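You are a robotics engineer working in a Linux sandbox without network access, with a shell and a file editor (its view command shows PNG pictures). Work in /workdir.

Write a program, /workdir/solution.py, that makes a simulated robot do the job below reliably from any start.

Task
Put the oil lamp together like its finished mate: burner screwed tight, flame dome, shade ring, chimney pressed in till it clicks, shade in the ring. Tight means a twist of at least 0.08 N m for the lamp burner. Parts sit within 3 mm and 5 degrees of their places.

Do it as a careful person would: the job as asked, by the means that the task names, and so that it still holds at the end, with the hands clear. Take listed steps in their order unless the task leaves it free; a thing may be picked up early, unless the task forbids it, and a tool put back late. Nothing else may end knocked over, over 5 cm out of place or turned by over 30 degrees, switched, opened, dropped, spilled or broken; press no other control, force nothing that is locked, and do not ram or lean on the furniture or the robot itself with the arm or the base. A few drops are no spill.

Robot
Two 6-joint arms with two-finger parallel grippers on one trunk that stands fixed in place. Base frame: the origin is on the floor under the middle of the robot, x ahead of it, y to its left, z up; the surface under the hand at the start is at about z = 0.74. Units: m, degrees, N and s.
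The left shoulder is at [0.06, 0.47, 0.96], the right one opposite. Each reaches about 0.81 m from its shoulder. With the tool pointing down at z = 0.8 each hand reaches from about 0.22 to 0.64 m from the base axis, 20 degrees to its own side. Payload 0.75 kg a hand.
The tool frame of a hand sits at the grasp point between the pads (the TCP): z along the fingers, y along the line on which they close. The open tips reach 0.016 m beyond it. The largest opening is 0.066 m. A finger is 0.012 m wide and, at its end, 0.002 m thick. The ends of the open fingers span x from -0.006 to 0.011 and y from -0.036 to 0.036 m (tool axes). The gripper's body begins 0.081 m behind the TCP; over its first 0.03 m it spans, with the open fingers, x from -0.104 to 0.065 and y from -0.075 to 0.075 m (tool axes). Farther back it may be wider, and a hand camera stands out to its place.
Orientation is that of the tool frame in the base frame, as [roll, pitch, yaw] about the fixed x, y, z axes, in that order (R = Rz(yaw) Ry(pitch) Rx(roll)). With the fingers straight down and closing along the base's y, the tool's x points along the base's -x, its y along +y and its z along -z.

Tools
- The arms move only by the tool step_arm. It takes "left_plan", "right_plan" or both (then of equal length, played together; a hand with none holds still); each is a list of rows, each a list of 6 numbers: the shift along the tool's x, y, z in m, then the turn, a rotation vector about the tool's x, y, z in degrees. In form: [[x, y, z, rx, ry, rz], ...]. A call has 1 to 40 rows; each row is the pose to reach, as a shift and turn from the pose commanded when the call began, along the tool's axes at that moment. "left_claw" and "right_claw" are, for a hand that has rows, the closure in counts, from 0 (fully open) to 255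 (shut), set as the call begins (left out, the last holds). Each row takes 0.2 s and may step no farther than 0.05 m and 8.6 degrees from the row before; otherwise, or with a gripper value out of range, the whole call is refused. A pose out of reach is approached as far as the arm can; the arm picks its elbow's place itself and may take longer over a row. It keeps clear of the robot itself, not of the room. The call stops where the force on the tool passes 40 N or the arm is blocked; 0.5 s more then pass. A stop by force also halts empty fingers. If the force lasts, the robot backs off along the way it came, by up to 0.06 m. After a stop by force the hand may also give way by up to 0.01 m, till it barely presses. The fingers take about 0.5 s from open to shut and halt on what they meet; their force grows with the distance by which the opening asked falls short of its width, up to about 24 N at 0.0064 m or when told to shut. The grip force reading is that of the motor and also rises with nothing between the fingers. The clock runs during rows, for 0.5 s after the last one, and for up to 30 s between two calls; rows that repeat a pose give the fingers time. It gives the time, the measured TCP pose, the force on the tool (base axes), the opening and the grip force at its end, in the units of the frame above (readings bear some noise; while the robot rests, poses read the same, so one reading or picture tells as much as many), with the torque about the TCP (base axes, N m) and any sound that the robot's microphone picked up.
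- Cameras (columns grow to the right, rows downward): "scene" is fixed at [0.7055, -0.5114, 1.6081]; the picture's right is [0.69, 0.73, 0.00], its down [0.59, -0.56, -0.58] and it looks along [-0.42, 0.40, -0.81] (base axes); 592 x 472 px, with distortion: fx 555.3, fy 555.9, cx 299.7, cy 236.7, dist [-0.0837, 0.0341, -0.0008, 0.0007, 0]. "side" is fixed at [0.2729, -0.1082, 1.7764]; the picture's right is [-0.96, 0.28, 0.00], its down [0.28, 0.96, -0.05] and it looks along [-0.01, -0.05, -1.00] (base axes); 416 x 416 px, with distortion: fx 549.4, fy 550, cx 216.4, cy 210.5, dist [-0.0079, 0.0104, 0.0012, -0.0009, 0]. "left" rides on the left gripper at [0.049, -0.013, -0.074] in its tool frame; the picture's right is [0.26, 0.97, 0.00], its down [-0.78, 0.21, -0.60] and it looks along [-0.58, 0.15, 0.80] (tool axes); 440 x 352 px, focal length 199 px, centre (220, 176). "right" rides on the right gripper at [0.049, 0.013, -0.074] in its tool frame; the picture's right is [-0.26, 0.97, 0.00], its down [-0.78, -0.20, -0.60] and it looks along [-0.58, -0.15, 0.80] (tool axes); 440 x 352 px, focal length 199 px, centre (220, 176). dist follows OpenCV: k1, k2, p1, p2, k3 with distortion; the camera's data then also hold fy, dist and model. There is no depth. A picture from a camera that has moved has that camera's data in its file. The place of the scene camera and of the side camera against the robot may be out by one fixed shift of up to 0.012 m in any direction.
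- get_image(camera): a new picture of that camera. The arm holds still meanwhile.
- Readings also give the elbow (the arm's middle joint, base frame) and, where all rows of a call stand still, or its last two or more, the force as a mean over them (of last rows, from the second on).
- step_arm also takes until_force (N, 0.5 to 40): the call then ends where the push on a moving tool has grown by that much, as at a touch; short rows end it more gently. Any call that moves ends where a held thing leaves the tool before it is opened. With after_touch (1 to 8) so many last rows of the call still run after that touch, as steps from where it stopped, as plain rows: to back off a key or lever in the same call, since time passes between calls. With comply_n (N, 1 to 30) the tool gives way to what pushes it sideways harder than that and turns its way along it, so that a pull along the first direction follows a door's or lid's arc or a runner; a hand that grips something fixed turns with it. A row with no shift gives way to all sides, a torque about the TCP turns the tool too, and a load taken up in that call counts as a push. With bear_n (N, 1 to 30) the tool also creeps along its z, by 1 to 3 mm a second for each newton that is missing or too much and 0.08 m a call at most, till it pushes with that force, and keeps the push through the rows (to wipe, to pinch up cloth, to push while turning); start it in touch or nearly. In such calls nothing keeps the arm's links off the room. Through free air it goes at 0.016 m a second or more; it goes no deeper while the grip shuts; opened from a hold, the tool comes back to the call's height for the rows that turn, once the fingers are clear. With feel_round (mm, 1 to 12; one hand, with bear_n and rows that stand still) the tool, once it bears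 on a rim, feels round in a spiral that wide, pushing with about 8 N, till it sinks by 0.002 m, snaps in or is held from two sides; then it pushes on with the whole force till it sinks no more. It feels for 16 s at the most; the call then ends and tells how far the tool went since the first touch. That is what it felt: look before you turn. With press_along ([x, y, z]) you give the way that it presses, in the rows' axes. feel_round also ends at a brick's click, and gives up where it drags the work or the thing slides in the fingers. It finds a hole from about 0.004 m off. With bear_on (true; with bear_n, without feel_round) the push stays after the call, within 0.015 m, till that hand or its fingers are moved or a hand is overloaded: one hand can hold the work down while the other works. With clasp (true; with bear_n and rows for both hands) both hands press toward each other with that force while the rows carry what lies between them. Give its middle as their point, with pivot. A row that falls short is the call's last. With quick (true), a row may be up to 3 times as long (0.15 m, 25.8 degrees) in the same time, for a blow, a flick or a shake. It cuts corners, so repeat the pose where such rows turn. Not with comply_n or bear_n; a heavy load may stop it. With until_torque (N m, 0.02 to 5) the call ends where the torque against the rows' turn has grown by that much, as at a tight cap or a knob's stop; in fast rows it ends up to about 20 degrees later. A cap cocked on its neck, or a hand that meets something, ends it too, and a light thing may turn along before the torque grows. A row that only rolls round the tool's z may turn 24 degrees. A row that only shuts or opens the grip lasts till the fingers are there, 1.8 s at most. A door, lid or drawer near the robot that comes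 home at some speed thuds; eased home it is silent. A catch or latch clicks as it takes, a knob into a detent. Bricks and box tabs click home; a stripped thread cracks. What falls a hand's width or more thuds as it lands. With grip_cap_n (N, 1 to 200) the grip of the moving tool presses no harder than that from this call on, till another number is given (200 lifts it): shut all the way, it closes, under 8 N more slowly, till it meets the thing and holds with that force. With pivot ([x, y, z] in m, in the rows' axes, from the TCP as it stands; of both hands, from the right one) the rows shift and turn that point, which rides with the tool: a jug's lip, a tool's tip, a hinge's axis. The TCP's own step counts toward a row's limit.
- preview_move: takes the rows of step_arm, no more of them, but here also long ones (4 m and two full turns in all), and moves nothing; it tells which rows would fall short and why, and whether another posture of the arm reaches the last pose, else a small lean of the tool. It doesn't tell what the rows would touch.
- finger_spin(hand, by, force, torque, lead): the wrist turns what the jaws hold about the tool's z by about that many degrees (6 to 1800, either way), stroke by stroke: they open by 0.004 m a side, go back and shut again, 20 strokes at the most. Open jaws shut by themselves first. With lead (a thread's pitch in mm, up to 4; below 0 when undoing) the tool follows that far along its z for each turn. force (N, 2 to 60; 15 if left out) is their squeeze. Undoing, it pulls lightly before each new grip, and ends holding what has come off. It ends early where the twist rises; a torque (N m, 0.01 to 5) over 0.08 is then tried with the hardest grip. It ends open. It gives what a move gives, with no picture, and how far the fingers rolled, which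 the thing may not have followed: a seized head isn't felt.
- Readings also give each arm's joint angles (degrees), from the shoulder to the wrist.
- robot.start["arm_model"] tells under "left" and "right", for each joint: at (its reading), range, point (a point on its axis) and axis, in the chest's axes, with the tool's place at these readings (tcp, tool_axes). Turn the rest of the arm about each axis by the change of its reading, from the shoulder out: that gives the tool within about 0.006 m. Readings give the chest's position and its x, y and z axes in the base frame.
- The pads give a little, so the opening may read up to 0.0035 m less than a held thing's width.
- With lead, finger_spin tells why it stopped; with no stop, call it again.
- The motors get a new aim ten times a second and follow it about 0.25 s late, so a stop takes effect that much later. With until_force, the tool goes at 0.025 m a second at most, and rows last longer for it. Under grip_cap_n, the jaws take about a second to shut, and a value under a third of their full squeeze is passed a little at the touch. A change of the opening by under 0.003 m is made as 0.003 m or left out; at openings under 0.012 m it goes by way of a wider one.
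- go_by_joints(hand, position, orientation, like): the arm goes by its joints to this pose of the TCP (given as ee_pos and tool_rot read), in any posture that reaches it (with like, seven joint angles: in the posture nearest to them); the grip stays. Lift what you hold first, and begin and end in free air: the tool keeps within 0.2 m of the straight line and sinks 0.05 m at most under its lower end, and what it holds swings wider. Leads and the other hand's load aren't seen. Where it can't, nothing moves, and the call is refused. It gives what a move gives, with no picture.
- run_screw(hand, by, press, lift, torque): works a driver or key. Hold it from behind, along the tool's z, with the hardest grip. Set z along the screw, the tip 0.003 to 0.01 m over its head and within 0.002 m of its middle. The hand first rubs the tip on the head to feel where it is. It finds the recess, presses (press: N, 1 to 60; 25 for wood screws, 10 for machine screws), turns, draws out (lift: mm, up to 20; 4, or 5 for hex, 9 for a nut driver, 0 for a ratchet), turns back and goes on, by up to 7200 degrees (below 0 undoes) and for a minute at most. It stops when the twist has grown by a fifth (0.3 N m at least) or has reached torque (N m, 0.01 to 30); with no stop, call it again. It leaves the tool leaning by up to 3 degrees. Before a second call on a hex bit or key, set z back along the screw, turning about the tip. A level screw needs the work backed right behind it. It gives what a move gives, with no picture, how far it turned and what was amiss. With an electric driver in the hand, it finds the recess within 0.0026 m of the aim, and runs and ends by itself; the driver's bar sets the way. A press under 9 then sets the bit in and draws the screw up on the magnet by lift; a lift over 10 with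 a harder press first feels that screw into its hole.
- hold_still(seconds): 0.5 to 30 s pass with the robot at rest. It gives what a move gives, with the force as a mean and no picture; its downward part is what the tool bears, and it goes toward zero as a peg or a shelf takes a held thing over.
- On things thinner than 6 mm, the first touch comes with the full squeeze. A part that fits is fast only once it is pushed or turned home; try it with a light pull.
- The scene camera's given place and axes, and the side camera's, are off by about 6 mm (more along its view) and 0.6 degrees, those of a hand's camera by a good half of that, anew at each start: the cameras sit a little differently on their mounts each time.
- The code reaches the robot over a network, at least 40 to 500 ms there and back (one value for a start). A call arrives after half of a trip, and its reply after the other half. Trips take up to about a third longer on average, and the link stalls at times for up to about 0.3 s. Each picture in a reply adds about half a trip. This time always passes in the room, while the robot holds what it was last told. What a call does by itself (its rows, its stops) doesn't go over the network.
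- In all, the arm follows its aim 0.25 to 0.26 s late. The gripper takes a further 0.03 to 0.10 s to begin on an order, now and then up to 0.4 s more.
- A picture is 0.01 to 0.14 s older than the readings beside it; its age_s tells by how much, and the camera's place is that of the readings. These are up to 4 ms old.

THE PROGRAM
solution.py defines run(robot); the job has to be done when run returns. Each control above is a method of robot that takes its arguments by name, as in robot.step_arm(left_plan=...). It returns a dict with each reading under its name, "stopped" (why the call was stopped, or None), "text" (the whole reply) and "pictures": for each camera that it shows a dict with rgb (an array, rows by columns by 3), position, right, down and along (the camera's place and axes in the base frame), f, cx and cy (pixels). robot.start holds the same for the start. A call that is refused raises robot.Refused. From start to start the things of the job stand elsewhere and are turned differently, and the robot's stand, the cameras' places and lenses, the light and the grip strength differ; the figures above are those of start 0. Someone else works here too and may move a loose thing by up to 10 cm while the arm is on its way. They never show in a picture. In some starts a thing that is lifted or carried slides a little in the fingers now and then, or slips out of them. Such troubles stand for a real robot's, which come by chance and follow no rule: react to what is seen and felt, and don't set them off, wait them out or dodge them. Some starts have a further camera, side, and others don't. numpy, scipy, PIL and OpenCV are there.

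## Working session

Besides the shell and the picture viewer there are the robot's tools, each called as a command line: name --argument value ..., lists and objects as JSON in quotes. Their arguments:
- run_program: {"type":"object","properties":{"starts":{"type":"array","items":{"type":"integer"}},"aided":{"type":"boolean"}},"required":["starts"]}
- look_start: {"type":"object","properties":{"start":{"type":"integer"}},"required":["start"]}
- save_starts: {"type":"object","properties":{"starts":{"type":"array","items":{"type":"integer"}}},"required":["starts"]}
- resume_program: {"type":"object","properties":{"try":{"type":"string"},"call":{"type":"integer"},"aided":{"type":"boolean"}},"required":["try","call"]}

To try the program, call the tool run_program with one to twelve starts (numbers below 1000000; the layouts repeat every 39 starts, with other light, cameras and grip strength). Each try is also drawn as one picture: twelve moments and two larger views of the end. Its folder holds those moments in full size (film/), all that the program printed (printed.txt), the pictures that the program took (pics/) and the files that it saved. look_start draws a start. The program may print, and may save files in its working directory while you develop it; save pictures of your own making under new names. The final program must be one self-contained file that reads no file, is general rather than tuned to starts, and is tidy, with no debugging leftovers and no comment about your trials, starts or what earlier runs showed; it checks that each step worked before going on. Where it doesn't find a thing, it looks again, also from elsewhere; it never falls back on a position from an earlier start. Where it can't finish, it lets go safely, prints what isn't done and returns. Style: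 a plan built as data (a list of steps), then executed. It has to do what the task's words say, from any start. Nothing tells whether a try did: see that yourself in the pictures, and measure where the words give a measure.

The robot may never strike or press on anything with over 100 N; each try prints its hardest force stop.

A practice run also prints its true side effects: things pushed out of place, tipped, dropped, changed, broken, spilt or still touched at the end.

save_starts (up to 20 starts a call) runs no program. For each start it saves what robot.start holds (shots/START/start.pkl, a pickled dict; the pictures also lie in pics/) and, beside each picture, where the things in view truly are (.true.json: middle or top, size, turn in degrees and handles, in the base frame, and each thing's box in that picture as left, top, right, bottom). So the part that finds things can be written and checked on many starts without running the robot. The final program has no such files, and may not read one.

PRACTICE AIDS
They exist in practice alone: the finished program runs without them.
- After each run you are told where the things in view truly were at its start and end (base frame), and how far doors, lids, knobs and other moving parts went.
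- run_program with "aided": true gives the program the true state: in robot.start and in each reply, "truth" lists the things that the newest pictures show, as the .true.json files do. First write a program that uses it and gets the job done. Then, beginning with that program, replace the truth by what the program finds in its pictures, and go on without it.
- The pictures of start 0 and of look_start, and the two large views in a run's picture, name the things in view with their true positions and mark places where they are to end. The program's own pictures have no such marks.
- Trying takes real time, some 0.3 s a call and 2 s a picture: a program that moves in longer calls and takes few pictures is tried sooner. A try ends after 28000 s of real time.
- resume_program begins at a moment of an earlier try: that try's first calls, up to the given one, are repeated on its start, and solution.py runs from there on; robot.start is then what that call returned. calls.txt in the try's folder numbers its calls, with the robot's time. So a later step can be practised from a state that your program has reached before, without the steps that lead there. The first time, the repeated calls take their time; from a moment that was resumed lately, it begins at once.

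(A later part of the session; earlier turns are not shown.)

```bash
cd /workdir && cat src/s3_world.py
```

```text
# ---------------------------------------------------------------- what is known of the room

SEAT = {'burner': 0.0895, 'dome': 0.1141, 'ring': 0.1082, 'chimney': 0.1141, 'shade': 0.1095}
# The leans of its axis at which a thing can rest on the table, and further ones after it has toppled.
RESTS = {'font': [0], 'burner': [0], 'dome': [0], 'ring': [0], 'shade': [0], 'chimney': [97.5, 0], 'mate': [0]}
TOPPLED = {'burner': [50, 115], 'dome': [90, 180]}
# The ring's spokes and the stem of the burner's wheel: how many, from and to what radius, at what height,
# and how far the prongs that may hide them stand above the part's shape.
RODS = {'ring': (3, 0.029, 0.038, 0.002, 0), 'burner': (1, 0.028, 0.034, 0.011, 0.016)}
# How far behind the fingertips the pads pinch the parts that may swivel between them.
SWIVELS = {'burner': 0.008, 'dome': 0.003, 'ring': 0.003, 'chimney': 0.008}
MATE_PARTS = {'mate shade': 'shade', 'mate chimney': 'chimney'}
JOINT_DOUBT = np.array([1.3, 0.5, 0.5, 2.5, 1.2, 2.5])
JOINT_DRIFT = np.array([0.3, 0.15, 0.15, 0.25, 0.2, 0.25])
ON_TABLE = spread([25, 25, 0.15], [0.1, 0.1, 20])
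PROPPED = spread([0, 0, 1.5], [5, 5, 0])
NUDGE = spread([5, 5, 0], [0, 0, 5])
ON_SEAT = spread([0.25, 0.25, 0.4], 0.3)


def camera_mount(hand):
    side = MIRROR[hand]
    axes = np.array([[-0.2559 * side, 0.9667, 0], [-0.7758, -0.2054 * side, -0.5966],
                     [-0.5768, -0.1527 * side, 0.8025]]).T
    return pose([0.0488, 0.013 * side, -0.0739], Rotation.from_matrix(axes).as_matrix())


MOUNT = {hand: camera_mount(hand) for hand in HANDS}


def resting(shape, lean, spot, heading=0.0):
    """The frame of a shape that touches the table with its middle above the spot."""
    axes = spin(Z, heading) @ spin(Y, lean)
    middle, depth = axes @ shape.middle, (shape.start @ -axes[2, ::2]).max()
    return pose([spot[0] - middle[0], spot[1] - middle[1], TABLE + depth], axes)


def heading_of(way):
    return np.degrees(np.arctan2(way[1], way[0]))


@dataclass
class Body:
    """A thing, placed in its parent's frame: the table's (None), a hand's or another thing's."""
    shape: Shape
    parent: str
    base: np.ndarray


class World:
    """The Kalman filter over the things' poses and the errors of the arms and the cameras."""

    def __init__(self):
        doubts = {camera: spread(7, 0.6) for camera in ('scene', 'side')}
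        for hand in HANDS:
            doubts[hand, 'joints'] = np.diag(np.radians(JOINT_DOUBT) ** 2)
            doubts[hand, 'drift'] = np.diag(np.radians(JOINT_DRIFT) ** 2)
            doubts[hand, 'mount'] = spread(3.2, 0.3)
        doubts.update({name: spread(1, 1) for name in [*RESTS, *MATE_PARTS]})
        self.slot = {key: slice(6 * i, 6 * i + 6) for i, key in enumerate(doubts)}
        self.state, self.doubt = np.zeros(6 * len(doubts)), np.zeros((6 * len(doubts),) * 2)
        for key, block in doubts.items():
            self.reset(key, block)
        self.bodies, self.lost, self.fixed, self.grey = {}, set(), {}, {}
        self.joints, self.gap, self.drift_at = {}, {}, {}
        self.finger_fits, self.stood = dict.fromkeys(HANDS, 0), []
        self.upset, self.studied = set(), set()

    def reset(self, key, block):
        slot = self.slot[key]
        self.state[slot], self.doubt[slot], self.doubt[:, slot] = 0, 0, 0
        self.doubt[slot, slot] = block

    def loosen(self, key, block):
        self.doubt[self.slot[key], self.slot[key]] += block

    def put(self, name, parent, base, doubt):
        self.bodies[name] = Body(SHAPES[MATE_PARTS.get(name, name.replace('mate', 'font'))], parent, base)
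        self.reset(name, doubt)
        self.lost.discard(name)

    def lose(self, name):
        """Notes that a thing has gone from its place, and may have toppled if it is of that kind."""
        self.lost.add(name)
        self.upset |= {name} & set(TOPPLED)

    def rests(self, name):
        return RESTS[name] + (TOPPLED[name] if name in self.upset else [])

    def rested(self, name, frame):
        """The frame, as near to this one as can be, in which a thing rests on the table."""
        shape = SHAPES[name.replace('mate', 'font')]
        lean = min(self.rests(name), key=lambda lean: abs(lean - angle(frame[:3, 2], Z)))
        heading = heading_of(frame[:3, 2] if lean % 180 else frame[:3, 0])
        return resting(shape, lean, carry(frame, shape.middle), heading)

    def lay(self, name, frame, doubt):
        """Enters a thing as resting on the table; a toppled burner may be propped up by its wheel."""
        frame = self.rested(name, frame)
        self.put(name, None, frame, doubt + PROPPED * (name == 'burner' and frame[2, 2] < 0.9))

    def mount(self, name):
        """Enters a held part as left on the lamp, which may have been drawn along under it."""
        part, font = self.within(name, 'font'), self.bodies['font']
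        aside = part[:3, 3] * [1, 1, 0]
        self.bodies['font'] = replace(font, base=shifted(font.base, font.base[:3, :3] @ aside))
        self.loosen('font', NUDGE / 2)
        self.put(name, 'font', shifted(part, -aside), spread(2, 2.5))

    def seat(self, name):
        """Enters a part as centred on its seat, from where it helps to place the lamp."""
        self.put(name, 'font', pose(Z * SEAT[name]), ON_SEAT)
        self.loosen('font', NUDGE / 25)

    def inland(self, spot):
        """How far a spot lies within the rectangle of table on which things have been seen standing."""
        return min(*(spot[:2] - np.min(self.stood, 0)), *(np.max(self.stood, 0) - spot[:2]))

    def map_table(self, view):
        """Widens that rectangle to the front and the right, as far as a view shows even, bare table."""
        spots, eye = table_grid(0.005), view.frame[:3, 3]
        uv = view.project(spots).reshape(len(np.unique(spots[:, 1])), -1, 2)
        over_robot = spots[:, 0] + (eye[0] - spots[:, 0]) * (ROBOT_TOP - TABLE) / (eye[2] - TABLE) < ROBOT_FRONT
        logs, tinted = (cv2.GaussianBlur(sample(image, uv), (0, 0), 0.8)
                        for image in (np.log(view.image + 10), view.colours['table'] * view.free))
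        even = (cv2.morphologyEx(logs, cv2.MORPH_GRADIENT, disc(1)).max(2) < 0.08) & (tinted > 0.5)
        even &= ~over_robot.reshape(even.shape)
        depth = cv2.distanceTransform(np.pad(np.uint8(even), 1), cv2.DIST_L2, 5)[1:-1, 1:-1] * 0.005
        patch = cv2.connectedComponents(np.uint8(depth > 0.025))[1].ravel()
        low, high = np.min(self.stood, 0), np.max(self.stood, 0)
        within = ((spots[:, :2] > low) & (spots[:, :2] < high)).all(1)
        bare = (patch == np.bincount(patch[within & (patch > 0)], minlength=1).argmax()) & (depth.ravel() > 0.055)
        self.stood.append(np.min([low, *spots[bare, :2]], 0))

    def known(self):
        """The things whose place is known."""
        return [name for name, body in self.bodies.items() if not {name, body.parent} & self.lost]

    def supposing(self, font=None, seated=(), gone=()):
        """A copy of the world with the font elsewhere, some parts on the lamp, or some things out of the way."""
        world = copy.copy(self)
        world.bodies, world.lost = dict(self.bodies), self.lost | set(gone)
        world.state, world.doubt = self.state.copy(), self.doubt.copy()
        if font is not None:
            world.put('font', None, font, ON_TABLE)
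        for name in seated:
            world.seat(name)
        return world

    def obstacles(self, *but):
        """The things that stand about, but for these and what sits on them: (shape, inverse frame)."""
        return [(self.bodies[name].shape, inverse(self.frame(name))) for name in self.known()
                if not {name, self.bodies[name].parent} & {*but, *HANDS}]

    def tilt(self, name):
        return angle(self.frame(name)[:3, 2], Z)

    def offsets(self, hand, q, state=None):
        """What must be added to the read joint angles q to get the true ones."""
        state = self.state if state is None else state
        kept = np.exp(-norm(q - self.drift_at.get(hand, q)) / 70)
        return np.degrees(state[self.slot[hand, 'joints']] + kept * state[self.slot[hand, 'drift']])

    def posture(self, hand, state=None):
        return self.joints[hand] + self.offsets(hand, self.joints[hand], state)

    def frame(self, name, state=None):
        """The true frame of a thing or of a hand's tool."""
        state = self.state if state is None else state
        if name in HANDS:
            return forward(name, self.posture(name, state))
        body = self.bodies[name]
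        local = nudged(body.base, state[self.slot[name]])
        return self.frame(body.parent, state) @ local if body.parent else local

    def eye(self, camera, state=None):
        state = self.state if state is None else state
        if camera in HANDS:
            return self.frame(camera, state) @ nudged(MOUNT[camera], state[self.slot[camera, 'mount']])
        return nudged(self.fixed[camera], state[self.slot[camera]])

    def middle(self, name):
        return carry(self.frame(name), self.bodies[name].shape.middle)

    def within(self, name, other):
        return inverse(self.frame(other)) @ self.frame(name)

    def keys(self, name):
        """The slots on which a thing's or a tool's frame depends."""
        if name in HANDS:
            return [(name, 'joints'), (name, 'drift')]
        return [name] + self.keys(self.bodies[name].parent) if name else []

    def sighting(self, camera, name, state, frame=None):
        """A thing's frame, or a given one, in a camera's frame, and its slopes against the state."""
        def local(at):
            return inverse(self.eye(camera, at)) @ (self.frame(name, at) if name else frame)

        keys = self.keys(camera) + [(camera, 'mount')] if camera in HANDS else [camera]
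        here, slopes = local(state), np.zeros((6, len(state)))
        for key in set(keys + self.keys(name)):
            for i in range(len(state))[self.slot[key]]:
                moved = state.copy()
                moved[i] += 1e-5
                slopes[:, i] = change(here, local(moved)) / 1e-5
        return here, slopes

    def expectation(self, view, name, frame=None):
        """How unsure it is where a thing, or a given frame, lies against a view (base axes)."""
        slopes = np.kron(np.eye(2), view.frame[:3, :3]) @ self.sighting(view.camera, name, self.state, frame)[1]
        return slopes @ self.doubt @ slopes.T

    def absorb(self, view, name, fit, floor, gate=np.inf):
        """Updates the filter with a fit, unless it is too much of a surprise."""
        turn = np.kron(np.eye(2), view.frame[:3, :3])
        floor, information = turn.T @ floor @ turn, turn.T @ fit.information @ turn
        damping = np.linalg.inv(np.eye(6) + information @ floor)
        information, pull = damping @ information, damping @ turn.T @ fit.pull
        seen, state = inverse(view.frame) @ fit.frame, self.state
        for _ in range(3):
            here, slopes = self.sighting(view.camera, name, state)
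            expected = slopes @ self.doubt @ slopes.T
            mix = np.linalg.inv(np.eye(6) + information @ expected)
            force = mix @ (information @ (change(here, seen) + slopes @ (state - self.state)) + pull)
            state, before = self.state + self.doubt @ slopes.T @ force, state
            if abs(state - before).max() < 0.004:
                break
        if force @ (expected + floor) @ force > gate:
            return False
        doubt = self.doubt - self.doubt @ slopes.T @ mix @ information @ slopes @ self.doubt
        self.state, self.doubt = state, (doubt + doubt.T) / 2
        view.frame = self.eye(view.camera)
        return True

    def view(self, camera, picture):
        """Makes a picture ready for use: its place, what the robot hides in it and its colours."""
        for hand in HANDS:
            kept = np.exp(-norm(self.joints[hand] - self.drift_at.get(hand, self.joints[hand])) / 70)
            slot, self.drift_at[hand] = self.slot[hand, 'drift'], self.joints[hand]
            self.state[slot] *= kept
            self.doubt[slot] *= kept
            self.doubt[:, slot] *= kept
            self.loosen((hand, 'drift'), np.diag(np.radians(JOINT_DRIFT) ** 2) * (1 - kept ** 2))
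        if camera not in HANDS:
            axes = np.column_stack([picture[key] for key in ('right', 'down', 'along')])
            self.fixed.setdefault(camera, pose(picture['position'], Rotation.from_matrix(axes).as_matrix()))
        view = View(camera, picture, self.eye(camera))
        if camera in HANDS and self.finger_fits[camera] < 2 and self.gap[camera] > OPEN - 0.002:
            self.finger_fits[camera] += self.fit_fingers(view)
        for hand in HANDS:
            elbow, wrist, tool = chain(hand, self.posture(hand))
            cuts = carry(tool, finger_cuts(self.gap[hand], FINGER[:, 0]))
            solids = [finger[k:k + 2].reshape(-1, 3) for finger in cuts for k in range(len(FINGER) - 1)]
            if hand != camera:
                ball = unit(box_points((-1, 1), (-1, 1), (-1, 1), 1.1)) * 0.04
                solids += [carry(tool, list(itertools.product(*box))) for box in GRIPPER_BOXES]
                solids += [np.vstack([a + ball, b + ball]) for a, b in ((SHOULDER[hand], elbow), (elbow, wrist))]
            view.cover(solids, 3)
        self.grey[camera] = view.sort_colours(self.grey.get(camera))
        return view

    def fit_fingers(self, view):
        """Finds the place of a hand's camera on its mount from the edges of its open fingers."""
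        cuts = finger_cuts(OPEN, FINGER[:2, 0])
        cuts[:, 1, 0, 1] += [0.0034, -0.0034]
        points, tangents, inner = [], [], []
        for (tip, back) in cuts:
            for a, b, count in ((tip[0], back[0], 24), (tip[0], tip[2], 4), (tip[3], back[3], 24)):
                points += list(np.linspace(a, b, count + 2)[1:-1])
                tangents += [b - a] * count
                inner += [0.8 * tip.mean(0) + 0.2 * back.mean(0)] * count
        points, tangents, inner = np.array(points), np.array(tangents), np.array(inner)
        tool = expected = self.frame(view.camera)
        uv = view.project(carry(tool, points))
        normal = unit(view.project(carry(tool, points + tangents * 0.01)) - uv)[:, ::-1] * [1, -1]
        normal *= np.sign(((uv - view.project(carry(tool, inner))) * normal).sum(1))[:, None]
        dark = -np.log(cv2.GaussianBlur(view.image.mean(2), (0, 0), 0.6) + 10)
        shifts = np.array(list(itertools.product(np.linspace(-0.0105, 0.0105, 15), repeat=3)))
        uv = view.project(carry(tool, points) + shifts[:, None])
        score = np.clip(sample(dark, uv - 3 * normal) - sample(dark, uv + 3 * normal), -0.25, 0.25).mean(1)
        tool = shifted(tool, shifts[score.argmax()])
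        stiffness = np.linalg.inv(spread(6, 0.3))
        for reach in (6, 4, 3, 2):
            at = carry(tool, points)
            offset, strength = view.seek(view.project(at), normal, reach, dark)
            slopes, twist = view.slopes(at, normal, tool[:3, 3]), np.zeros(6)
            for _ in range(4):
                miss = offset - slopes @ twist
                trust = ramp(strength, 0.03, 0.12) / (1 + (miss / (0.3 * reach)) ** 2) * 4 / reach ** 2
                information = slopes.T @ (slopes * trust[:, None])
                twist = np.linalg.solve(information + stiffness,
                                        slopes.T @ (trust * offset) + stiffness @ change(tool, expected))
            tool = nudged(tool, twist)
        fit = Fit(tool, information, slopes.T @ (trust * miss), np.mean((abs(miss) < 0.8) & (strength > 0.03)), 1)
        return fit.quality > 0.7 and self.absorb(view, view.camera, fit, spread(0.6, 0.3), 40)

    def screens(self, *but):
        return [(self.bodies[name].shape, self.frame(name)) for name in self.known() if name not in but]

    @staticmethod
    def locate(view, shape, expected, doubt, screens):
        """Fits a shape near where it is expected, by colour first if that is unsure by some pixels."""
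        middle = carry(expected, shape.middle)
        uv, scale = view.project(middle), view.scale(middle)
        slopes = view.slopes(np.array([middle, middle]), np.eye(2), expected[:3, 3])
        blur = slopes @ doubt @ slopes.T
        reach, start, reaches = 3 * np.sqrt(np.linalg.eigvalsh(blur)[-1]), expected, (3, 2, 1.5)
        if reach > 4:
            for reach in (reach, reach / 4) if reach > 25 else (reach,):
                shift = view.match(shape, start, min(reach, 70), screens)[1]
                shift += view.project(carry(start, shape.middle)) - uv
                start = nudged(expected, doubt @ slopes.T @ np.linalg.solve(blur, shift))
            reaches = [r for r in (12, 8, 5, 4) if r <= max(4, 0.2 * shape.size * scale)] + [3, 2, 1.5]
        return view.fit(shape, start, expected, 2 * doubt + spread(0.4, 0.5), screens, reaches)

    def track(self, view, name):
        """Updates the filter from a thing in a view: True if seen, False if missed, None if out of sight."""
        shape, frame, screens = self.bodies[name].shape, self.frame(name), self.screens(name)
        middle = carry(frame, shape.middle)
        if view.depth(middle) < 0.03 or abs(view.project(middle) - view.centre).max() > 380:
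            return None
        share = view.outline(shape, frame, screens, 6).share
        if share < 0.15:
            return None
        ray, blur = middle - view.frame[:3, 3], 0.25 / (shape.size * view.scale(middle))
        floor = spread(0.25 + norm(ray), 0.3 + np.degrees(blur) * 2)
        floor[:3, :3] += np.outer(ray, ray) * blur ** 2
        fit = self.locate(view, shape, frame, self.expectation(view, name), screens)
        if fit.quality > 0.72 and self.absorb(view, name, fit, floor, 22):
            return True
        if share > 0.4 and self.bodies[name].parent in (None, *HANDS):
            kept = self.bodies[name], self.state.copy(), self.doubt.copy()
            moved = self.refit(view, name, screens)
            if moved.quality > np.clip(fit.quality + 0.08, 0.65, 0.78) and self.absorb(view, name, moved, floor, 22):
                return True
            self.bodies[name], self.state, self.doubt = kept
        if fit.quality > 0.5 and self.absorb(view, name, fit, floor, 22):
            return True
        return False if share > 0.45 else None

    def refit(self, view, name, screens):
        """Fits a thing anew that may have been nudged on the table, or have slid or turned in the fingers."""
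        shape, hand, frame = self.bodies[name].shape, self.bodies[name].parent, self.frame(name)
        self.loosen(name, spread(3, 6) if hand else NUDGE)
        fit = self.locate(view, shape, frame, self.expectation(view, name), screens)
        if hand and name in SWIVELS:
            pads = self.frame(hand) @ pose(FINGERTIP - Z * SWIVELS[name])
            options = [(fit.quality + 0.05, fit)]
            for turn in range(-60, 61, 5):
                start = pads @ pose(axes=spin(Y, turn)) @ inverse(pads) @ frame
                turned = self.locate(view, shape, start, spread(1.2, 1.5), screens)
                options.append((turned.quality * (turned.share > 0.3) - abs(turn) / 500, turned))
            fit = max(options, key=lambda option: option[0])[1]
            self.put(name, hand, inverse(self.frame(hand)) @ fit.frame, spread(2, 3))
        return fit

    def observe(self, view, *but):
        """Tracks everything in a view, the largest first, and tells what was seen and what was missed."""
        def rank(name):
            shape = self.bodies[name].shape
            return shape.size * view.scale(self.middle(name)) * (0.3 if shape.colour == 'glass' else 1)

        names = sorted(set(self.known()) - {'mate chimney', *but}, key=rank, reverse=True)
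        return {name: self.track(view, name) for name in names}

    def anchor(self, view):
        """Takes in the first view of a hand's camera, starting from the thing with which the most others agree."""
        most, best = 0, self
        for name in self.known():
            world, own = self.supposing(), copy.copy(view)
            if world.track(own, name):
                votes = sum({True: 1, None: 0, False: -0.3}[found] for found in world.observe(own, name).values())
                if votes > most:
                    most, best = votes, world
        self.state, self.doubt = best.state, best.doubt
        return most > 0

    def suspects(self, view, name):
        """The frames at which a view seems to show a thing resting on the table."""
        shape, rise = (SHAPES['shade'], SEAT['shade']) if name == 'mate' else (SHAPES[name], 0)
        screens, found = self.screens(name), []
        spots = table_grid(0.04)
        middles = spots + Z * (rise + min(shape.height / 2, shape.radius))
        size = shape.size * view.scale(middles)
        total = cv2.integral(view.colours[shape.colour] * view.free)
        half = (0.6 * size + 0.02 * view.scale(middles))[:, None]
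        (u0, v0), (u1, v1) = (np.clip(view.project(middles) + way * half, 0, view.free.shape[::-1]).astype(int).T
                              for way in (-1, 1))
        mass = (total[v1, u1] - total[v0, u1] - total[v1, u0] + total[v0, u0]) / size ** 2
        for spot in spots[(mass > 0.3) & (view.depth(middles) > 0.06)]:
            for lean in self.rests(name):
                for heading in range(0, 360, 24) if lean % 180 else [0]:
                    frame = shifted(resting(shape, lean, spot, heading), Z * rise)
                    middle = carry(frame, shape.middle)
                    score, shift = view.match(shape, frame, 0.024 * view.scale(middle))
                    if score > 0.25:
                        slopes = view.slopes(np.array([middle, middle]), np.eye(2), middle)[:, :2]
                        found.append((score, shifted(frame, [*np.linalg.solve(slopes, shift), 0])))
        suspects, taken = [], []
        for _, frame in sorted(found, key=lambda entry: -entry[0]):
            middle = carry(frame, shape.middle)
            if (len(taken) < 8 and not self.clashes(name, frame)
                    and not any(norm(middle - at) < 0.02 and axis @ frame[:3, 2] > 0.7 for at, axis in taken)):
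                taken.append((middle, frame[:3, 2]))
                fit = self.locate(view, shape, frame, spread([4, 4, 0.5], [0.3, 0.3, 8]), screens)
                if fit.quality > 0.2:
                    suspects.append(self.rested(name, fit.frame))
        return suspects

    def clashes(self, name, frame):
        """Whether a thing at this frame would stand where another one is."""
        points = carry(frame, SHAPES['shade' if name == 'mate' else name].points())
        return any((self.bodies[other].shape.distance(carry(inverse(self.frame(other)), points)) < 0).mean() > 0.2
                   for other in self.known() if other != name)

    def evidence(self, view, name, frame):
        """How strongly a view speaks for (above zero) or against a thing at this frame."""
        pieces = [(SHAPES.get(name), frame, self.screens(name))]
        if name == 'mate':
            top = (SHAPES['shade'], shifted(frame, Z * SEAT['shade']))
            pieces = [(*top, []), (SHAPES['font'], frame, [top])]
        total = 0
        for shape, at, screens in pieces:
            share = view.outline(shape, at, screens, 6).share if view.depth(at[:3, 3]) > 0.04 else 0
            if share > 0.25:
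                doubt = spread([6, 6, 1], [0.3, 0.3, 4]) + self.expectation(view, None, at)
                fit = self.locate(view, shape, at, doubt, screens)
                support = view.match(shape, fit.frame, 1, screens)[0] * (0.6 + 0.4 * fit.quality) - 0.3
                total += support * share * (1 if support > 0 else 3 if name == 'mate' else 1.5)
        return total

    def oddness(self, name, frame):
        """What it counts against a thing that was seen before to have toppled, or to lie far out."""
        if name not in self.bodies:
            return 0
        return 0.12 * (name in self.upset and frame[2, 2] < 0.9) + 0.25 * ramp(-self.inland(frame[:3, 3]), 0.06, 0.16)

    def search(self, name, views, earlier=()):
        """Looks for a thing all over the table, in new views and earlier ones, and enters it if it is found."""
        every = [*views, *earlier]
        options = [(sum(self.evidence(view, name, frame) for view in every) - self.oddness(name, frame), frame)
                   for view in every for frame in self.suspects(view, name)]
        support, frame = max(options, key=lambda option: option[0], default=(0, None))
        if support < 0.1 * (1 + len(earlier)):
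            return False
        self.lay(name, frame, ON_TABLE / 4)
        self.stood.append(self.middle(name)[:2])
        self.studied.discard(name)
        if name == 'mate':
            for part, kind in MATE_PARTS.items():
                self.put(part, name, pose(Z * SEAT[kind]), spread(0.5, 0.3))
        for view in views:
            view.frame = self.eye(view.camera)
            self.track(view, 'mate shade' if name == 'mate' else name)
        return True

    def search_lamp(self, name, views):
        """Looks for a part that has come down on the lamp, straight or askew, and enters it if it is found."""
        shape, font, screens, options = SHAPES[name], self.frame('font'), self.screens(name), []
        leans = [np.eye(3)] + [spin(spin(Z, turn) @ X, 14) for turn in range(0, 360, 60)]
        for view in [view for view in views if view.shows(carry(font, [Z * SEAT[name]]))]:
            for rise, axes in itertools.product((0.002, 0.009, 0.016), leans):
                start = font @ pose(Z * (SEAT[name] + rise), axes)
                fit = self.locate(view, shape, start, spread(3, 6), screens)
                if fit.share > 0.35 and norm(change(start, fit.frame)[:3]) < 0.012:
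                    options.append((fit.quality * ramp(view.match(shape, fit.frame, 1, screens)[0], -0.2, 0.1),
                                    inverse(font) @ fit.frame))
        quality, frame = max(options, key=lambda option: option[0], default=(0, None))
        if quality < 0.65:
            return False
        self.put(name, 'font', frame, spread(2, 4))
        self.studied.discard(name)
        for view in views:
            self.track(view, name)
        return True

    def find_turn(self, view, name):
        """Turns a part's frame so that its x runs along one of its rods: where one shows, or else is hidden."""
        count, inner, outer, height, prongs = RODS[name]
        turns, body, frame = np.arange(0, 360, 3), self.bodies[name], self.frame(name)
        points = np.array([spin(Z, turn) @ [r, 0, height] for turn in turns for r in np.linspace(inner, outer, 6)])
        rays, clear = unit(carry(inverse(frame), view.frame[:3, 3]) - points), view.shows(carry(frame, points))
        for rise in (0, prongs / 2, prongs):
            clear &= ~body.shape.blocks(points - Z * rise, rays, np.inf)
        brass = sample(view.colours['brass'], view.project(carry(frame, points))[None])[0]
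        brass = np.where(clear, brass, 0.15).reshape(count, -1, 6).mean((0, 2))
        score = sum(np.roll(brass, k) * 0.5 ** abs(k) for k in range(-15, 16)) / 3
        self.bodies[name] = replace(body, base=body.base @ pose(axes=spin(Z, turns[score.argmax()])))
        self.studied.add(name)
```

run_program --starts '[112,113,114,115,116,117,118,119,120,121,122,123]'

```text
start 112: the program ran to its end; ended at 561 s after 305 calls; force stops 0; side effects: none; picture: runs/048_start112/film.png
truly, at the start (base frame, m): china lamp font middle [0.421, -0.146, 0.788], turned 61.0 degrees; flame dome middle [0.318, -0.119, 0.753], turned 109.0 degrees; shade ring middle [0.511, 0.058, 0.744], turned -33.0 degrees; lamp shade middle [0.528, -0.355, 0.774], turned 48.0 degrees; lamp burner middle [0.583, -0.224, 0.76], turned -120.0 degrees; lamp chimney middle [0.31, -0.314, 0.76], turned -132.0 degrees; new idler wheel middle [0.308, 0.3, 0.745], turned -90.0 degrees; cracked idler wheel middle [0.398, 0.295, 0.745], turned -90.0 degrees; green scrap tray middle [0.513, 0.275, 0.751], turned -90.0 degrees
truly, at the end (base frame, m): china lamp font middle [0.418, -0.149, 0.788], turned 60.0 degrees; flame dome middle [0.418, -0.149, 0.868], turned 0.0 degrees; shade ring middle [0.419, -0.149, 0.853], turned -80.0 degrees; lamp shade middle [0.419, -0.149, 0.885], turned 77.0 degrees; lamp burner middle [0.423, -0.149, 0.849], turned 3.0 degrees; lamp chimney middle [0.418, -0.149, 0.908], turned -91.0 degrees; portable record player middle [0.428, 0.49, 0.796], turned -90.0 degrees; new idler wheel middle [0.308, 0.3, 0.745], turned -90.0 degrees; cracked idler wheel middle [0.398, 0.295, 0.745], turned -90.0 degrees; green scrap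 tray middle [0.513, 0.275, 0.751], turned -90.0 degrees
Trouble when I came to set the flame dome on the burner: the dome is not where it was.
Trouble when I came to press the chimney in till it clicks: the chimney is not between the fingers.
Trouble when I came to press the chimney in till it clicks: the chimney is not between the fingers.
The lamp is put together.

start 113: the program ran to its end; ended at 477 s after 228 calls; force stops 0; side effects: none; picture: runs/048_start113/film.png
truly, at the start (base frame, m): china lamp font middle [0.319, 0.051, 0.788], turned -46.0 degrees; flame dome middle [0.262, -0.236, 0.753], turned 80.0 degrees; shade ring middle [0.472, -0.085, 0.744], turned 61.0 degrees; lamp shade middle [0.374, -0.446, 0.774], turned 55.0 degrees; lamp burner middle [0.385, -0.309, 0.76], turned -29.0 degrees; lamp chimney middle [0.5, -0.239, 0.76], turned 24.0 degrees; new idler wheel middle [0.258, 0.2, 0.745], turned -90.0 degrees; cracked idler wheel middle [0.348, 0.195, 0.745], turned -90.0 degrees; green scrap tray middle [0.463, 0.175, 0.751], turned -90.0 degrees; finished oil lamp middle [0.648, -0.17, 0.851], turned -120.0 degrees; portable record player middle [0.378, 0.39, 0.796], turned -90.0 degrees
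truly, at the end (base frame, m): china lamp font middle [0.319, 0.048, 0.788], turned -54.0 degrees; flame dome middle [0.319, 0.048, 0.868], turned 8.0 degrees; shade ring middle [0.319, 0.049, 0.853], turned 59.0 degrees; lamp shade middle [0.318, 0.049, 0.885], turned 163.0 degrees; lamp chimney middle [0.319, 0.048, 0.908], turned -34.0 degrees; portable record player middle [0.378, 0.39, 0.796], turned -90.0 degrees; turntable platter middle [0.318, 0.618, 0.76], turned -90.0 degrees; new idler wheel middle [0.258, 0.2, 0.745], turned -90.0 degrees; cracked idler wheel middle [0.348, 0.195, 0.745], turned -90.0 degrees
Trouble when I came to screw the burner tight: the burner is not between the fingers.
The lamp is put together.

start 114: the program ran to its end; ended at 479 s after 264 calls; force stops 0; side effects: none; picture: runs/048_start114/film.png
truly, at the start (base frame, m): china lamp font middle [0.331, -0.183, 0.788], turned -47.0 degrees; flame dome middle [0.462, -0.212, 0.753], turned 106.0 degrees; shade ring middle [0.545, 0.107, 0.744], turned -25.0 degrees; lamp shade middle [0.378, -0.352, 0.774], turned 108.0 degrees; lamp burner middle [0.267, -0.037, 0.76], turned 118.0 degrees; lamp chimney middle [0.515, -0.07, 0.76], turned -100.0 degrees; cracked idler wheel middle [0.398, 0.295, 0.745], turned -90.0 degrees; new idler wheel middle [0.308, 0.3, 0.745], turned -90.0 degrees; green scrap tray middle [0.513, 0.275, 0.751], turned -90.0 degrees; finished oil lamp middle [0.698, -0.07, 0.851], turned -120.0 degrees; tent card middle [0.678, 0.05, 0.765], turned -90.0 degrees
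truly, at the end (base frame, m): china lamp font middle [0.327, -0.188, 0.788], turned -50.0 degrees; flame dome middle [0.328, -0.188, 0.868], turned 59.0 degrees; shade ring middle [0.328, -0.189, 0.853], turned -87.0 degrees; lamp shade middle [0.33, -0.188, 0.885], turned 180.0 degrees; lamp burner middle [0.327, -0.193, 0.849], turned -97.0 degrees; lamp chimney middle [0.327, -0.188, 0.908], turned -61.0 degrees; portable record player middle [0.428, 0.49, 0.796], turned -90.0 degrees; new idler wheel middle [0.308, 0.3, 0.745], turned -90.0 degrees; cracked idler wheel middle [0.398, 0.295, 0.745], turned -90.0 degrees; turntable platter middle [0.368, 0.718, 0.76], turned -90.0 degrees
The lamp is put together.

start 115: the program ran to its end; ended at 410 s after 242 calls; force stops 0; side effects: none; picture: runs/048_start115/film.png
truly, at the start (base frame, m): china lamp font middle [0.467, -0.155, 0.788], turned -78.0 degrees; flame dome middle [0.242, -0.227, 0.753], turned 120.0 degrees; shade ring middle [0.401, 0.035, 0.744], turned 147.0 degrees; lamp shade middle [0.446, -0.33, 0.774], turned 141.0 degrees; lamp burner middle [0.313, -0.189, 0.76], turned 54.0 degrees; lamp chimney middle [0.608, -0.364, 0.76], turned -134.0 degrees; cracked idler wheel middle [0.398, 0.245, 0.745], turned -90.0 degrees; new idler wheel middle [0.308, 0.25, 0.745], turned -90.0 degrees; green scrap tray middle [0.513, 0.225, 0.751], turned -90.0 degrees; finished oil lamp middle [0.698, -0.12, 0.851], turned -120.0 degrees; tent card middle [0.678, 0.0, 0.765], turned -90.0 degrees
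truly, at the end (base frame, m): china lamp font middle [0.465, -0.159, 0.788], turned -90.0 degrees; flame dome middle [0.465, -0.159, 0.868], turned -15.0 degrees; shade ring middle [0.465, -0.159, 0.853], turned 108.0 degrees; lamp shade middle [0.465, -0.159, 0.885], turned 125.0 degrees; lamp chimney middle [0.465, -0.159, 0.908], turned -167.0 degrees; portable record player middle [0.428, 0.44, 0.796], turned -90.0 degrees; turntable platter middle [0.368, 0.668, 0.76], turned -90.0 degrees; new idler wheel middle [0.308, 0.25, 0.745], turned -90.0 degrees; cracked idler wheel middle [0.398, 0.245, 0.745], turned -90.0 degrees
The lamp is put together.

start 116: the program ran to its end; ended at 474 s after 273 calls; force stops 0; side effects: none; picture: runs/048_start116/film.png
truly, at the start (base frame, m): china lamp font middle [0.446, -0.187, 0.788], turned -150.0 degrees; flame dome middle [0.448, -0.082, 0.753], turned -99.0 degrees; shade ring middle [0.397, 0.09, 0.744], turned 150.0 degrees; lamp shade middle [0.283, -0.376, 0.774], turned 71.0 degrees; lamp burner middle [0.365, -0.044, 0.76], turned -9.0 degrees; lamp chimney middle [0.304, -0.21, 0.76], turned 155.0 degrees; new idler wheel middle [0.308, 0.25, 0.745], turned -90.0 degrees; cracked idler wheel middle [0.398, 0.245, 0.745], turned -90.0 degrees; green scrap tray middle [0.513, 0.225, 0.751], turned -90.0 degrees; tent card middle [0.678, 0.0, 0.765], turned -90.0 degrees; portable record player middle [0.428, 0.44, 0.796], turned -90.0 degrees; finished oil lamp middle [0.698, -0.12, 0.851], turned -120.0 degrees
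truly, at the end (base frame, m): china lamp font middle [0.445, -0.19, 0.788], turned -157.0 degrees; flame dome middle [0.445, -0.191, 0.868], turned -43.0 degrees; shade ring middle [0.446, -0.19, 0.853], turned 122.0 degrees; lamp shade middle [0.446, -0.189, 0.885], turned 43.0 degrees; lamp burner middle [0.45, -0.188, 0.849], turned 27.0 degrees; lamp chimney middle [0.445, -0.19, 0.908], turned 33.0 degrees; portable record player middle [0.428, 0.44, 0.796], turned -90.0 degrees; turntable platter middle [0.368, 0.668, 0.76], turned -90.0 degrees; new idler wheel middle [0.308, 0.25, 0.745], turned -90.0 degrees; cracked idler wheel middle [0.398, 0.245, 0.745], turned -90.0 degrees
Trouble when I came to set the shade ring on the burner: the ring is not where it was.
The lamp is put together.

start 117: the program ran to its end; ended at 428 s after 245 calls; force stops 0; side effects: none; picture: runs/048_start117/film.png
truly, at the start (base frame, m): china lamp font middle [0.447, -0.204, 0.788], turned -74.0 degrees; flame dome middle [0.402, -0.116, 0.753], turned 82.0 degrees; shade ring middle [0.505, -0.012, 0.744], turned -53.0 degrees; lamp shade middle [0.465, -0.384, 0.774], turned -4.0 degrees; lamp burner middle [0.283, -0.115, 0.76], turned -24.0 degrees; lamp chimney middle [0.278, -0.407, 0.76], turned 40.0 degrees; cracked idler wheel middle [0.398, 0.245, 0.745], turned -90.0 degrees; new idler wheel middle [0.308, 0.25, 0.745], turned -90.0 degrees; green scrap tray middle [0.513, 0.225, 0.751], turned -90.0 degrees; finished oil lamp middle [0.698, -0.12, 0.851], turned -120.0 degrees; tent card middle [0.678, 0.0, 0.765], turned -90.0 degrees
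truly, at the end (base frame, m): china lamp font middle [0.446, -0.205, 0.788], turned -81.0 degrees; flame dome middle [0.446, -0.205, 0.868], turned 124.0 degrees; shade ring middle [0.446, -0.205, 0.853], turned -100.0 degrees; lamp shade middle [0.446, -0.204, 0.885], turned -3.0 degrees; lamp burner middle [0.451, -0.204, 0.849], turned 17.0 degrees; lamp chimney middle [0.446, -0.205, 0.908], turned -135.0 degrees; portable record player middle [0.428, 0.44, 0.796], turned -90.0 degrees; new idler wheel middle [0.308, 0.25, 0.745], turned -90.0 degrees; cracked idler wheel middle [0.398, 0.245, 0.745], turned -90.0 degrees
Trouble when I came to set the shade in the ring: the shade is not where it was.
The lamp is put together.

start 118: the program ran to its end; ended at 461 s after 247 calls; force stops 0; side effects: none; picture: runs/048_start118/film.png
truly, at the start (base frame, m): china lamp font middle [0.461, -0.105, 0.788], turned -38.0 degrees; flame dome middle [0.521, -0.399, 0.753], turned 136.0 degrees; shade ring middle [0.542, 0.056, 0.744], turned 151.0 degrees; lamp shade middle [0.409, -0.284, 0.774], turned 75.0 degrees; lamp burner middle [0.323, -0.049, 0.76], turned 174.0 degrees; lamp chimney middle [0.609, -0.216, 0.76], turned 142.0 degrees; new idler wheel middle [0.358, 0.3, 0.745], turned -90.0 degrees; cracked idler wheel middle [0.448, 0.295, 0.745], turned -90.0 degrees; green scrap tray middle [0.563, 0.275, 0.751], turned -90.0 degrees; finished oil lamp middle [0.748, -0.07, 0.851], turned -120.0 degrees
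truly, at the end (base frame, m): china lamp font middle [0.449, -0.096, 0.788], turned -56.0 degrees; flame dome middle [0.448, -0.096, 0.868], turned 137.0 degrees; shade ring middle [0.449, -0.096, 0.853], turned 124.0 degrees; lamp shade middle [0.45, -0.097, 0.885], turned 43.0 degrees; lamp burner middle [0.444, -0.096, 0.849], turned 176.0 degrees; lamp chimney middle [0.449, -0.096, 0.908], turned -52.0 degrees; new idler wheel middle [0.358, 0.3, 0.745], turned -90.0 degrees; portable record player middle [0.478, 0.49, 0.796], turned -90.0 degrees; cracked idler wheel middle [0.448, 0.295, 0.745], turned -90.0 degrees
The lamp is put together.

start 119: the program ran to its end; ended at 428 s after 227 calls; force stops 0; side effects: none; picture: runs/048_start119/film.png
truly, at the start (base frame, m): china lamp font middle [0.298, -0.117, 0.788], turned 28.0 degrees; flame dome middle [0.206, -0.004, 0.753], turned 55.0 degrees; shade ring middle [0.379, 0.117, 0.744], turned 180.0 degrees; lamp shade middle [0.508, -0.273, 0.774], turned 86.0 degrees; lamp burner middle [0.492, -0.135, 0.76], turned -76.0 degrees; lamp chimney middle [0.506, 0.012, 0.76], turned -127.0 degrees; new idler wheel middle [0.258, 0.35, 0.745], turned -90.0 degrees; cracked idler wheel middle [0.348, 0.345, 0.745], turned -90.0 degrees; finished oil lamp middle [0.648, -0.02, 0.851], turned -120.0 degrees; green scrap tray middle [0.463, 0.325, 0.751], turned -90.0 degrees
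truly, at the end (base frame, m): china lamp font middle [0.306, -0.125, 0.788], turned 3.0 degrees; flame dome middle [0.306, -0.125, 0.868], turned -63.0 degrees; shade ring middle [0.306, -0.125, 0.853], turned -134.0 degrees; lamp shade middle [0.306, -0.124, 0.885], turned 112.0 degrees; lamp burner middle [0.31, -0.128, 0.849], turned -40.0 degrees; lamp chimney middle [0.306, -0.125, 0.908], turned -19.0 degrees; portable record player middle [0.378, 0.54, 0.796], turned -90.0 degrees; new idler wheel middle [0.258, 0.35, 0.745], turned -90.0 degrees; cracked idler wheel middle [0.348, 0.345, 0.745], turned -90.0 degrees; green scrap tray middle [0.463, 0.325, 0.751], turned -90.0 degrees
The lamp is put together.

start 120: the program ran to its end; ended at 439 s after 216 calls; force stops 0; side effects: none; picture: runs/048_start120/film.png
truly, at the start (base frame, m): china lamp font middle [0.401, -0.389, 0.788], turned 178.0 degrees; flame dome middle [0.335, -0.121, 0.753], turned -24.0 degrees; shade ring middle [0.409, 0.076, 0.744], turned -38.0 degrees; lamp shade middle [0.275, -0.385, 0.774], turned -94.0 degrees; lamp burner middle [0.396, -0.275, 0.76], turned 65.0 degrees; lamp chimney middle [0.476, -0.127, 0.76], turned -30.0 degrees; cracked idler wheel middle [0.398, 0.245, 0.745], turned -90.0 degrees; new idler wheel middle [0.308, 0.25, 0.745], turned -90.0 degrees; green scrap tray middle [0.513, 0.225, 0.751], turned -90.0 degrees; finished oil lamp middle [0.698, -0.12, 0.851], turned -120.0 degrees; tent card middle [0.678, 0.0, 0.765], turned -90.0 degrees
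truly, at the end (base frame, m): china lamp font middle [0.396, -0.393, 0.788], turned 172.0 degrees; flame dome middle [0.396, -0.393, 0.868], turned -121.0 degrees; shade ring middle [0.396, -0.393, 0.853], turned -108.0 degrees; lamp shade middle [0.398, -0.393, 0.885], turned -16.0 degrees; lamp chimney middle [0.396, -0.393, 0.908], turned -180.0 degrees; portable record player middle [0.428, 0.44, 0.796], turned -90.0 degrees; new idler wheel middle [0.308, 0.25, 0.745], turned -90.0 degrees; cracked idler wheel middle [0.398, 0.245, 0.745], turned -90.0 degrees
Trouble when I came to set the shade in the ring: there is no clear way for the arm.
The lamp is put together.

start 121: the program ran to its end; ended at 448 s after 248 calls; force stops 0; side effects: none; picture: runs/048_start121/film.png
truly, at the start (base frame, m): china lamp font middle [0.552, -0.203, 0.788], turned -50.0 degrees; flame dome middle [0.563, -0.294, 0.753], turned -92.0 degrees; shade ring middle [0.592, 0.023, 0.744], turned 130.0 degrees; lamp shade middle [0.39, -0.187, 0.774], turned 157.0 degrees; lamp burner middle [0.408, -0.026, 0.76], turned 5.0 degrees; lamp chimney middle [0.355, -0.391, 0.76], turned 176.0 degrees; new idler wheel middle [0.358, 0.25, 0.745], turned -90.0 degrees; cracked idler wheel middle [0.448, 0.245, 0.745], turned -90.0 degrees; green scrap tray middle [0.563, 0.225, 0.751], turned -90.0 degrees
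truly, at the end (base frame, m): china lamp font middle [0.547, -0.207, 0.788], turned -51.0 degrees; flame dome middle [0.547, -0.206, 0.868], turned -121.0 degrees; shade ring middle [0.547, -0.206, 0.853], turned 31.0 degrees; lamp shade middle [0.547, -0.207, 0.885], turned 106.0 degrees; lamp burner middle [0.546, -0.202, 0.849], turned 100.0 degrees; lamp chimney middle [0.547, -0.207, 0.908], turned -176.0 degrees; portable record player middle [0.478, 0.44, 0.796], turned -90.0 degrees; new idler wheel middle [0.358, 0.25, 0.745], turned -90.0 degrees; cracked idler wheel middle [0.448, 0.245, 0.745], turned -90.0 degrees
The lamp is put together.

start 122: the program ran to its end; ended at 211 s after 71 calls; force stops 0; side effects: none; picture: runs/048_start122/film.png
truly, at the start (base frame, m): china lamp font middle [0.468, -0.117, 0.788], turned -90.0 degrees; flame dome middle [0.529, 0.029, 0.753], turned 158.0 degrees; shade ring middle [0.489, 0.143, 0.744], turned -96.0 degrees; lamp shade middle [0.38, -0.236, 0.774], turned -160.0 degrees; lamp burner middle [0.611, -0.09, 0.76], turned -68.0 degrees; lamp chimney middle [0.578, -0.255, 0.76], turned -42.0 degrees; new idler wheel middle [0.358, 0.4, 0.745], turned -90.0 degrees; cracked idler wheel middle [0.448, 0.395, 0.745], turned -90.0 degrees; green scrap tray middle [0.563, 0.375, 0.751], turned -90.0 degrees; finished oil lamp middle [0.748, 0.03, 0.851], turned -120.0 degrees
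truly, at the end (base frame, m): china lamp font middle [0.35, -0.061, 0.788], turned -79.0 degrees; flame dome middle [0.529, 0.029, 0.753], turned 158.0 degrees; shade ring middle [0.489, 0.143, 0.744], turned -96.0 degrees; lamp shade middle [0.38, -0.236, 0.774], turned -160.0 degrees; lamp burner middle [0.695, -0.05, 0.762], turned -33.0 degrees; lamp chimney middle [0.578, -0.255, 0.76], turned -42.0 degrees; new idler wheel middle [0.358, 0.4, 0.745], turned -90.0 degrees; cracked idler wheel middle [0.448, 0.395, 0.745], turned -90.0 degrees
Trouble when I came to screw the burner tight: the burner is not between the fingers.
Trouble when I came to screw the burner tight: there is no way to take the burner.
Trouble when I came to screw the burner tight: there is no way to take the burner.
Trouble when I came to screw the burner tight: there is no way to take the burner.
Trouble when I came to screw the burner tight: there is no way to take the burner.
Trouble when I came to screw the burner tight: there is no way to take the burner.
Trouble when I came to screw the burner tight: there is no way to take the burner.
Not done: screw the burner tight; set the flame dome on the burner; set the shade ring on the burner; press the chimney in till it clicks; set the shade in the ring; clear the hands and check the lamp.

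start 123: the program ran to its end; ended at 391 s after 222 calls; force stops 0; side effects: none; picture: runs/048_start123/film.png
truly, at the start (base frame, m): china lamp font middle [0.469, -0.289, 0.788], turned 93.0 degrees; flame dome middle [0.385, -0.303, 0.753], turned 75.0 degrees; shade ring middle [0.361, 0.028, 0.744], turned 160.0 degrees; lamp shade middle [0.46, -0.496, 0.774], turned -96.0 degrees; lamp burner middle [0.306, -0.199, 0.76], turned -10.0 degrees; lamp chimney middle [0.431, -0.129, 0.76], turned 102.0 degrees; cracked idler wheel middle [0.348, 0.195, 0.745], turned -90.0 degrees; green scrap tray middle [0.463, 0.175, 0.751], turned -90.0 degrees; new idler wheel middle [0.258, 0.2, 0.745], turned -90.0 degrees; tent card middle [0.628, -0.05, 0.765], turned -90.0 degrees; finished oil lamp middle [0.648, -0.17, 0.851], turned -120.0 degrees; portable record player middle [0.378, 0.39, 0.796], turned -90.0 degrees
truly, at the end (base frame, m): china lamp font middle [0.457, -0.278, 0.788], turned 48.0 degrees; flame dome middle [0.456, -0.278, 0.868], turned 106.0 degrees; shade ring middle [0.456, -0.278, 0.853], turned 150.0 degrees; lamp shade middle [0.458, -0.278, 0.885], turned -93.0 degrees; lamp burner middle [0.462, -0.278, 0.849], turned 1.0 degrees; lamp chimney middle [0.457, -0.278, 0.908], turned -148.0 degrees; portable record player middle [0.378, 0.39, 0.796], turned -90.0 degrees; new idler wheel middle [0.258, 0.2, 0.745], turned -90.0 degrees; cracked idler wheel middle [0.348, 0.195, 0.745], turned -90.0 degrees
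The lamp is put together.
```

```bash
cd /workdir && cat src/s*.py | cmp - solution.py && echo "solution = src" ; ls runs/048_start122 runs/048_start122/pics runs/048_start122/film; cut -c1-170 runs/048_start122/calls.txt | tail -45
```

```text
solution = src
runs/048_start122:
calls.txt
film
film.png
pics
printed.txt
solution.py

runs/048_start122/film:
00_0s.png
01_17s.png
02_59s.png
03_72s.png
04_93s.png
05_106s.png
06_114s.png
07_130s.png
08_143s.png
09_163s.png
10_198s.png
11_211s.png

runs/048_start122/pics:
000_left.json
000_left.png
000_right.json
000_right.png
000_scene.json
000_scene.png
000_side.json
000_side.png
003_scene.json
003_scene.png
004_side.json
004_side.png
007_left.json
007_left.png
011_right.json
011_right.png
015_right.json
015_right.png
018_right.json
018_right.png
020_right.json
020_right.png
023_right.json
023_right.png
025_right.json
025_right.png
028_right.json
028_right.png
030_right.json
030_right.png
037_right.json
037_right.png
041_right.json
041_right.png
044_right.json
044_right.png
047_right.json
047_right.png
049_right.json
049_right.png
051_right.json
051_right.png
054_right.json
054_right.png
059_right.json
059_right.png
063_scene.json
063_scene.png
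064_side.json
064_side.png
068_right.json
068_right.png
073_left.json
073_left.png
077_left.json
077_left.png
080_left.json
080_left.png
084_left.json
084_left.png
087_left.json
087_left.png
27 96.1 s step_arm
28 98.5 s step_arm
29 98.9 s get_image
30 101.3 s step_arm
31 105.8 s step_arm
32 106.1 s get_image
33 108.0 s step_arm
34 110.7 s step_arm
35 111.0 s get_image
36 113.6 s step_arm
37 113.9 s get_image
38 116.7 s step_arm
39 117.0 s get_image
40 118.9 s step_arm
41 119.3 s get_image
42 122.4 s step_arm
43 122.8 s get_image
44 128.0 s step_arm
45 129.9 s step_arm
46 132.6 s step_arm
47 133.0 s get_image
48 136.7 s go_by_joints
49 142.7 s step_arm
50 143.1 s get_image
51 143.7 s get_image
52 145.7 s step_arm
53 153.1 s step_arm
54 153.5 s get_image
55 155.2 s step_arm
56 163.0 s step_arm
57 168.4 s step_arm
58 168.9 s get_image
59 187.5 s step_arm
60 190.2 s step_arm
61 190.5 s get_image
62 192.8 s step_arm
63 195.3 s step_arm
64 195.6 s get_image
65 197.8 s step_arm
66 200.4 s step_arm
67 200.7 s get_image
68 202.8 s step_arm
69 205.3 s step_arm
70 205.7 s get_image
71 211.2 s step_arm
```

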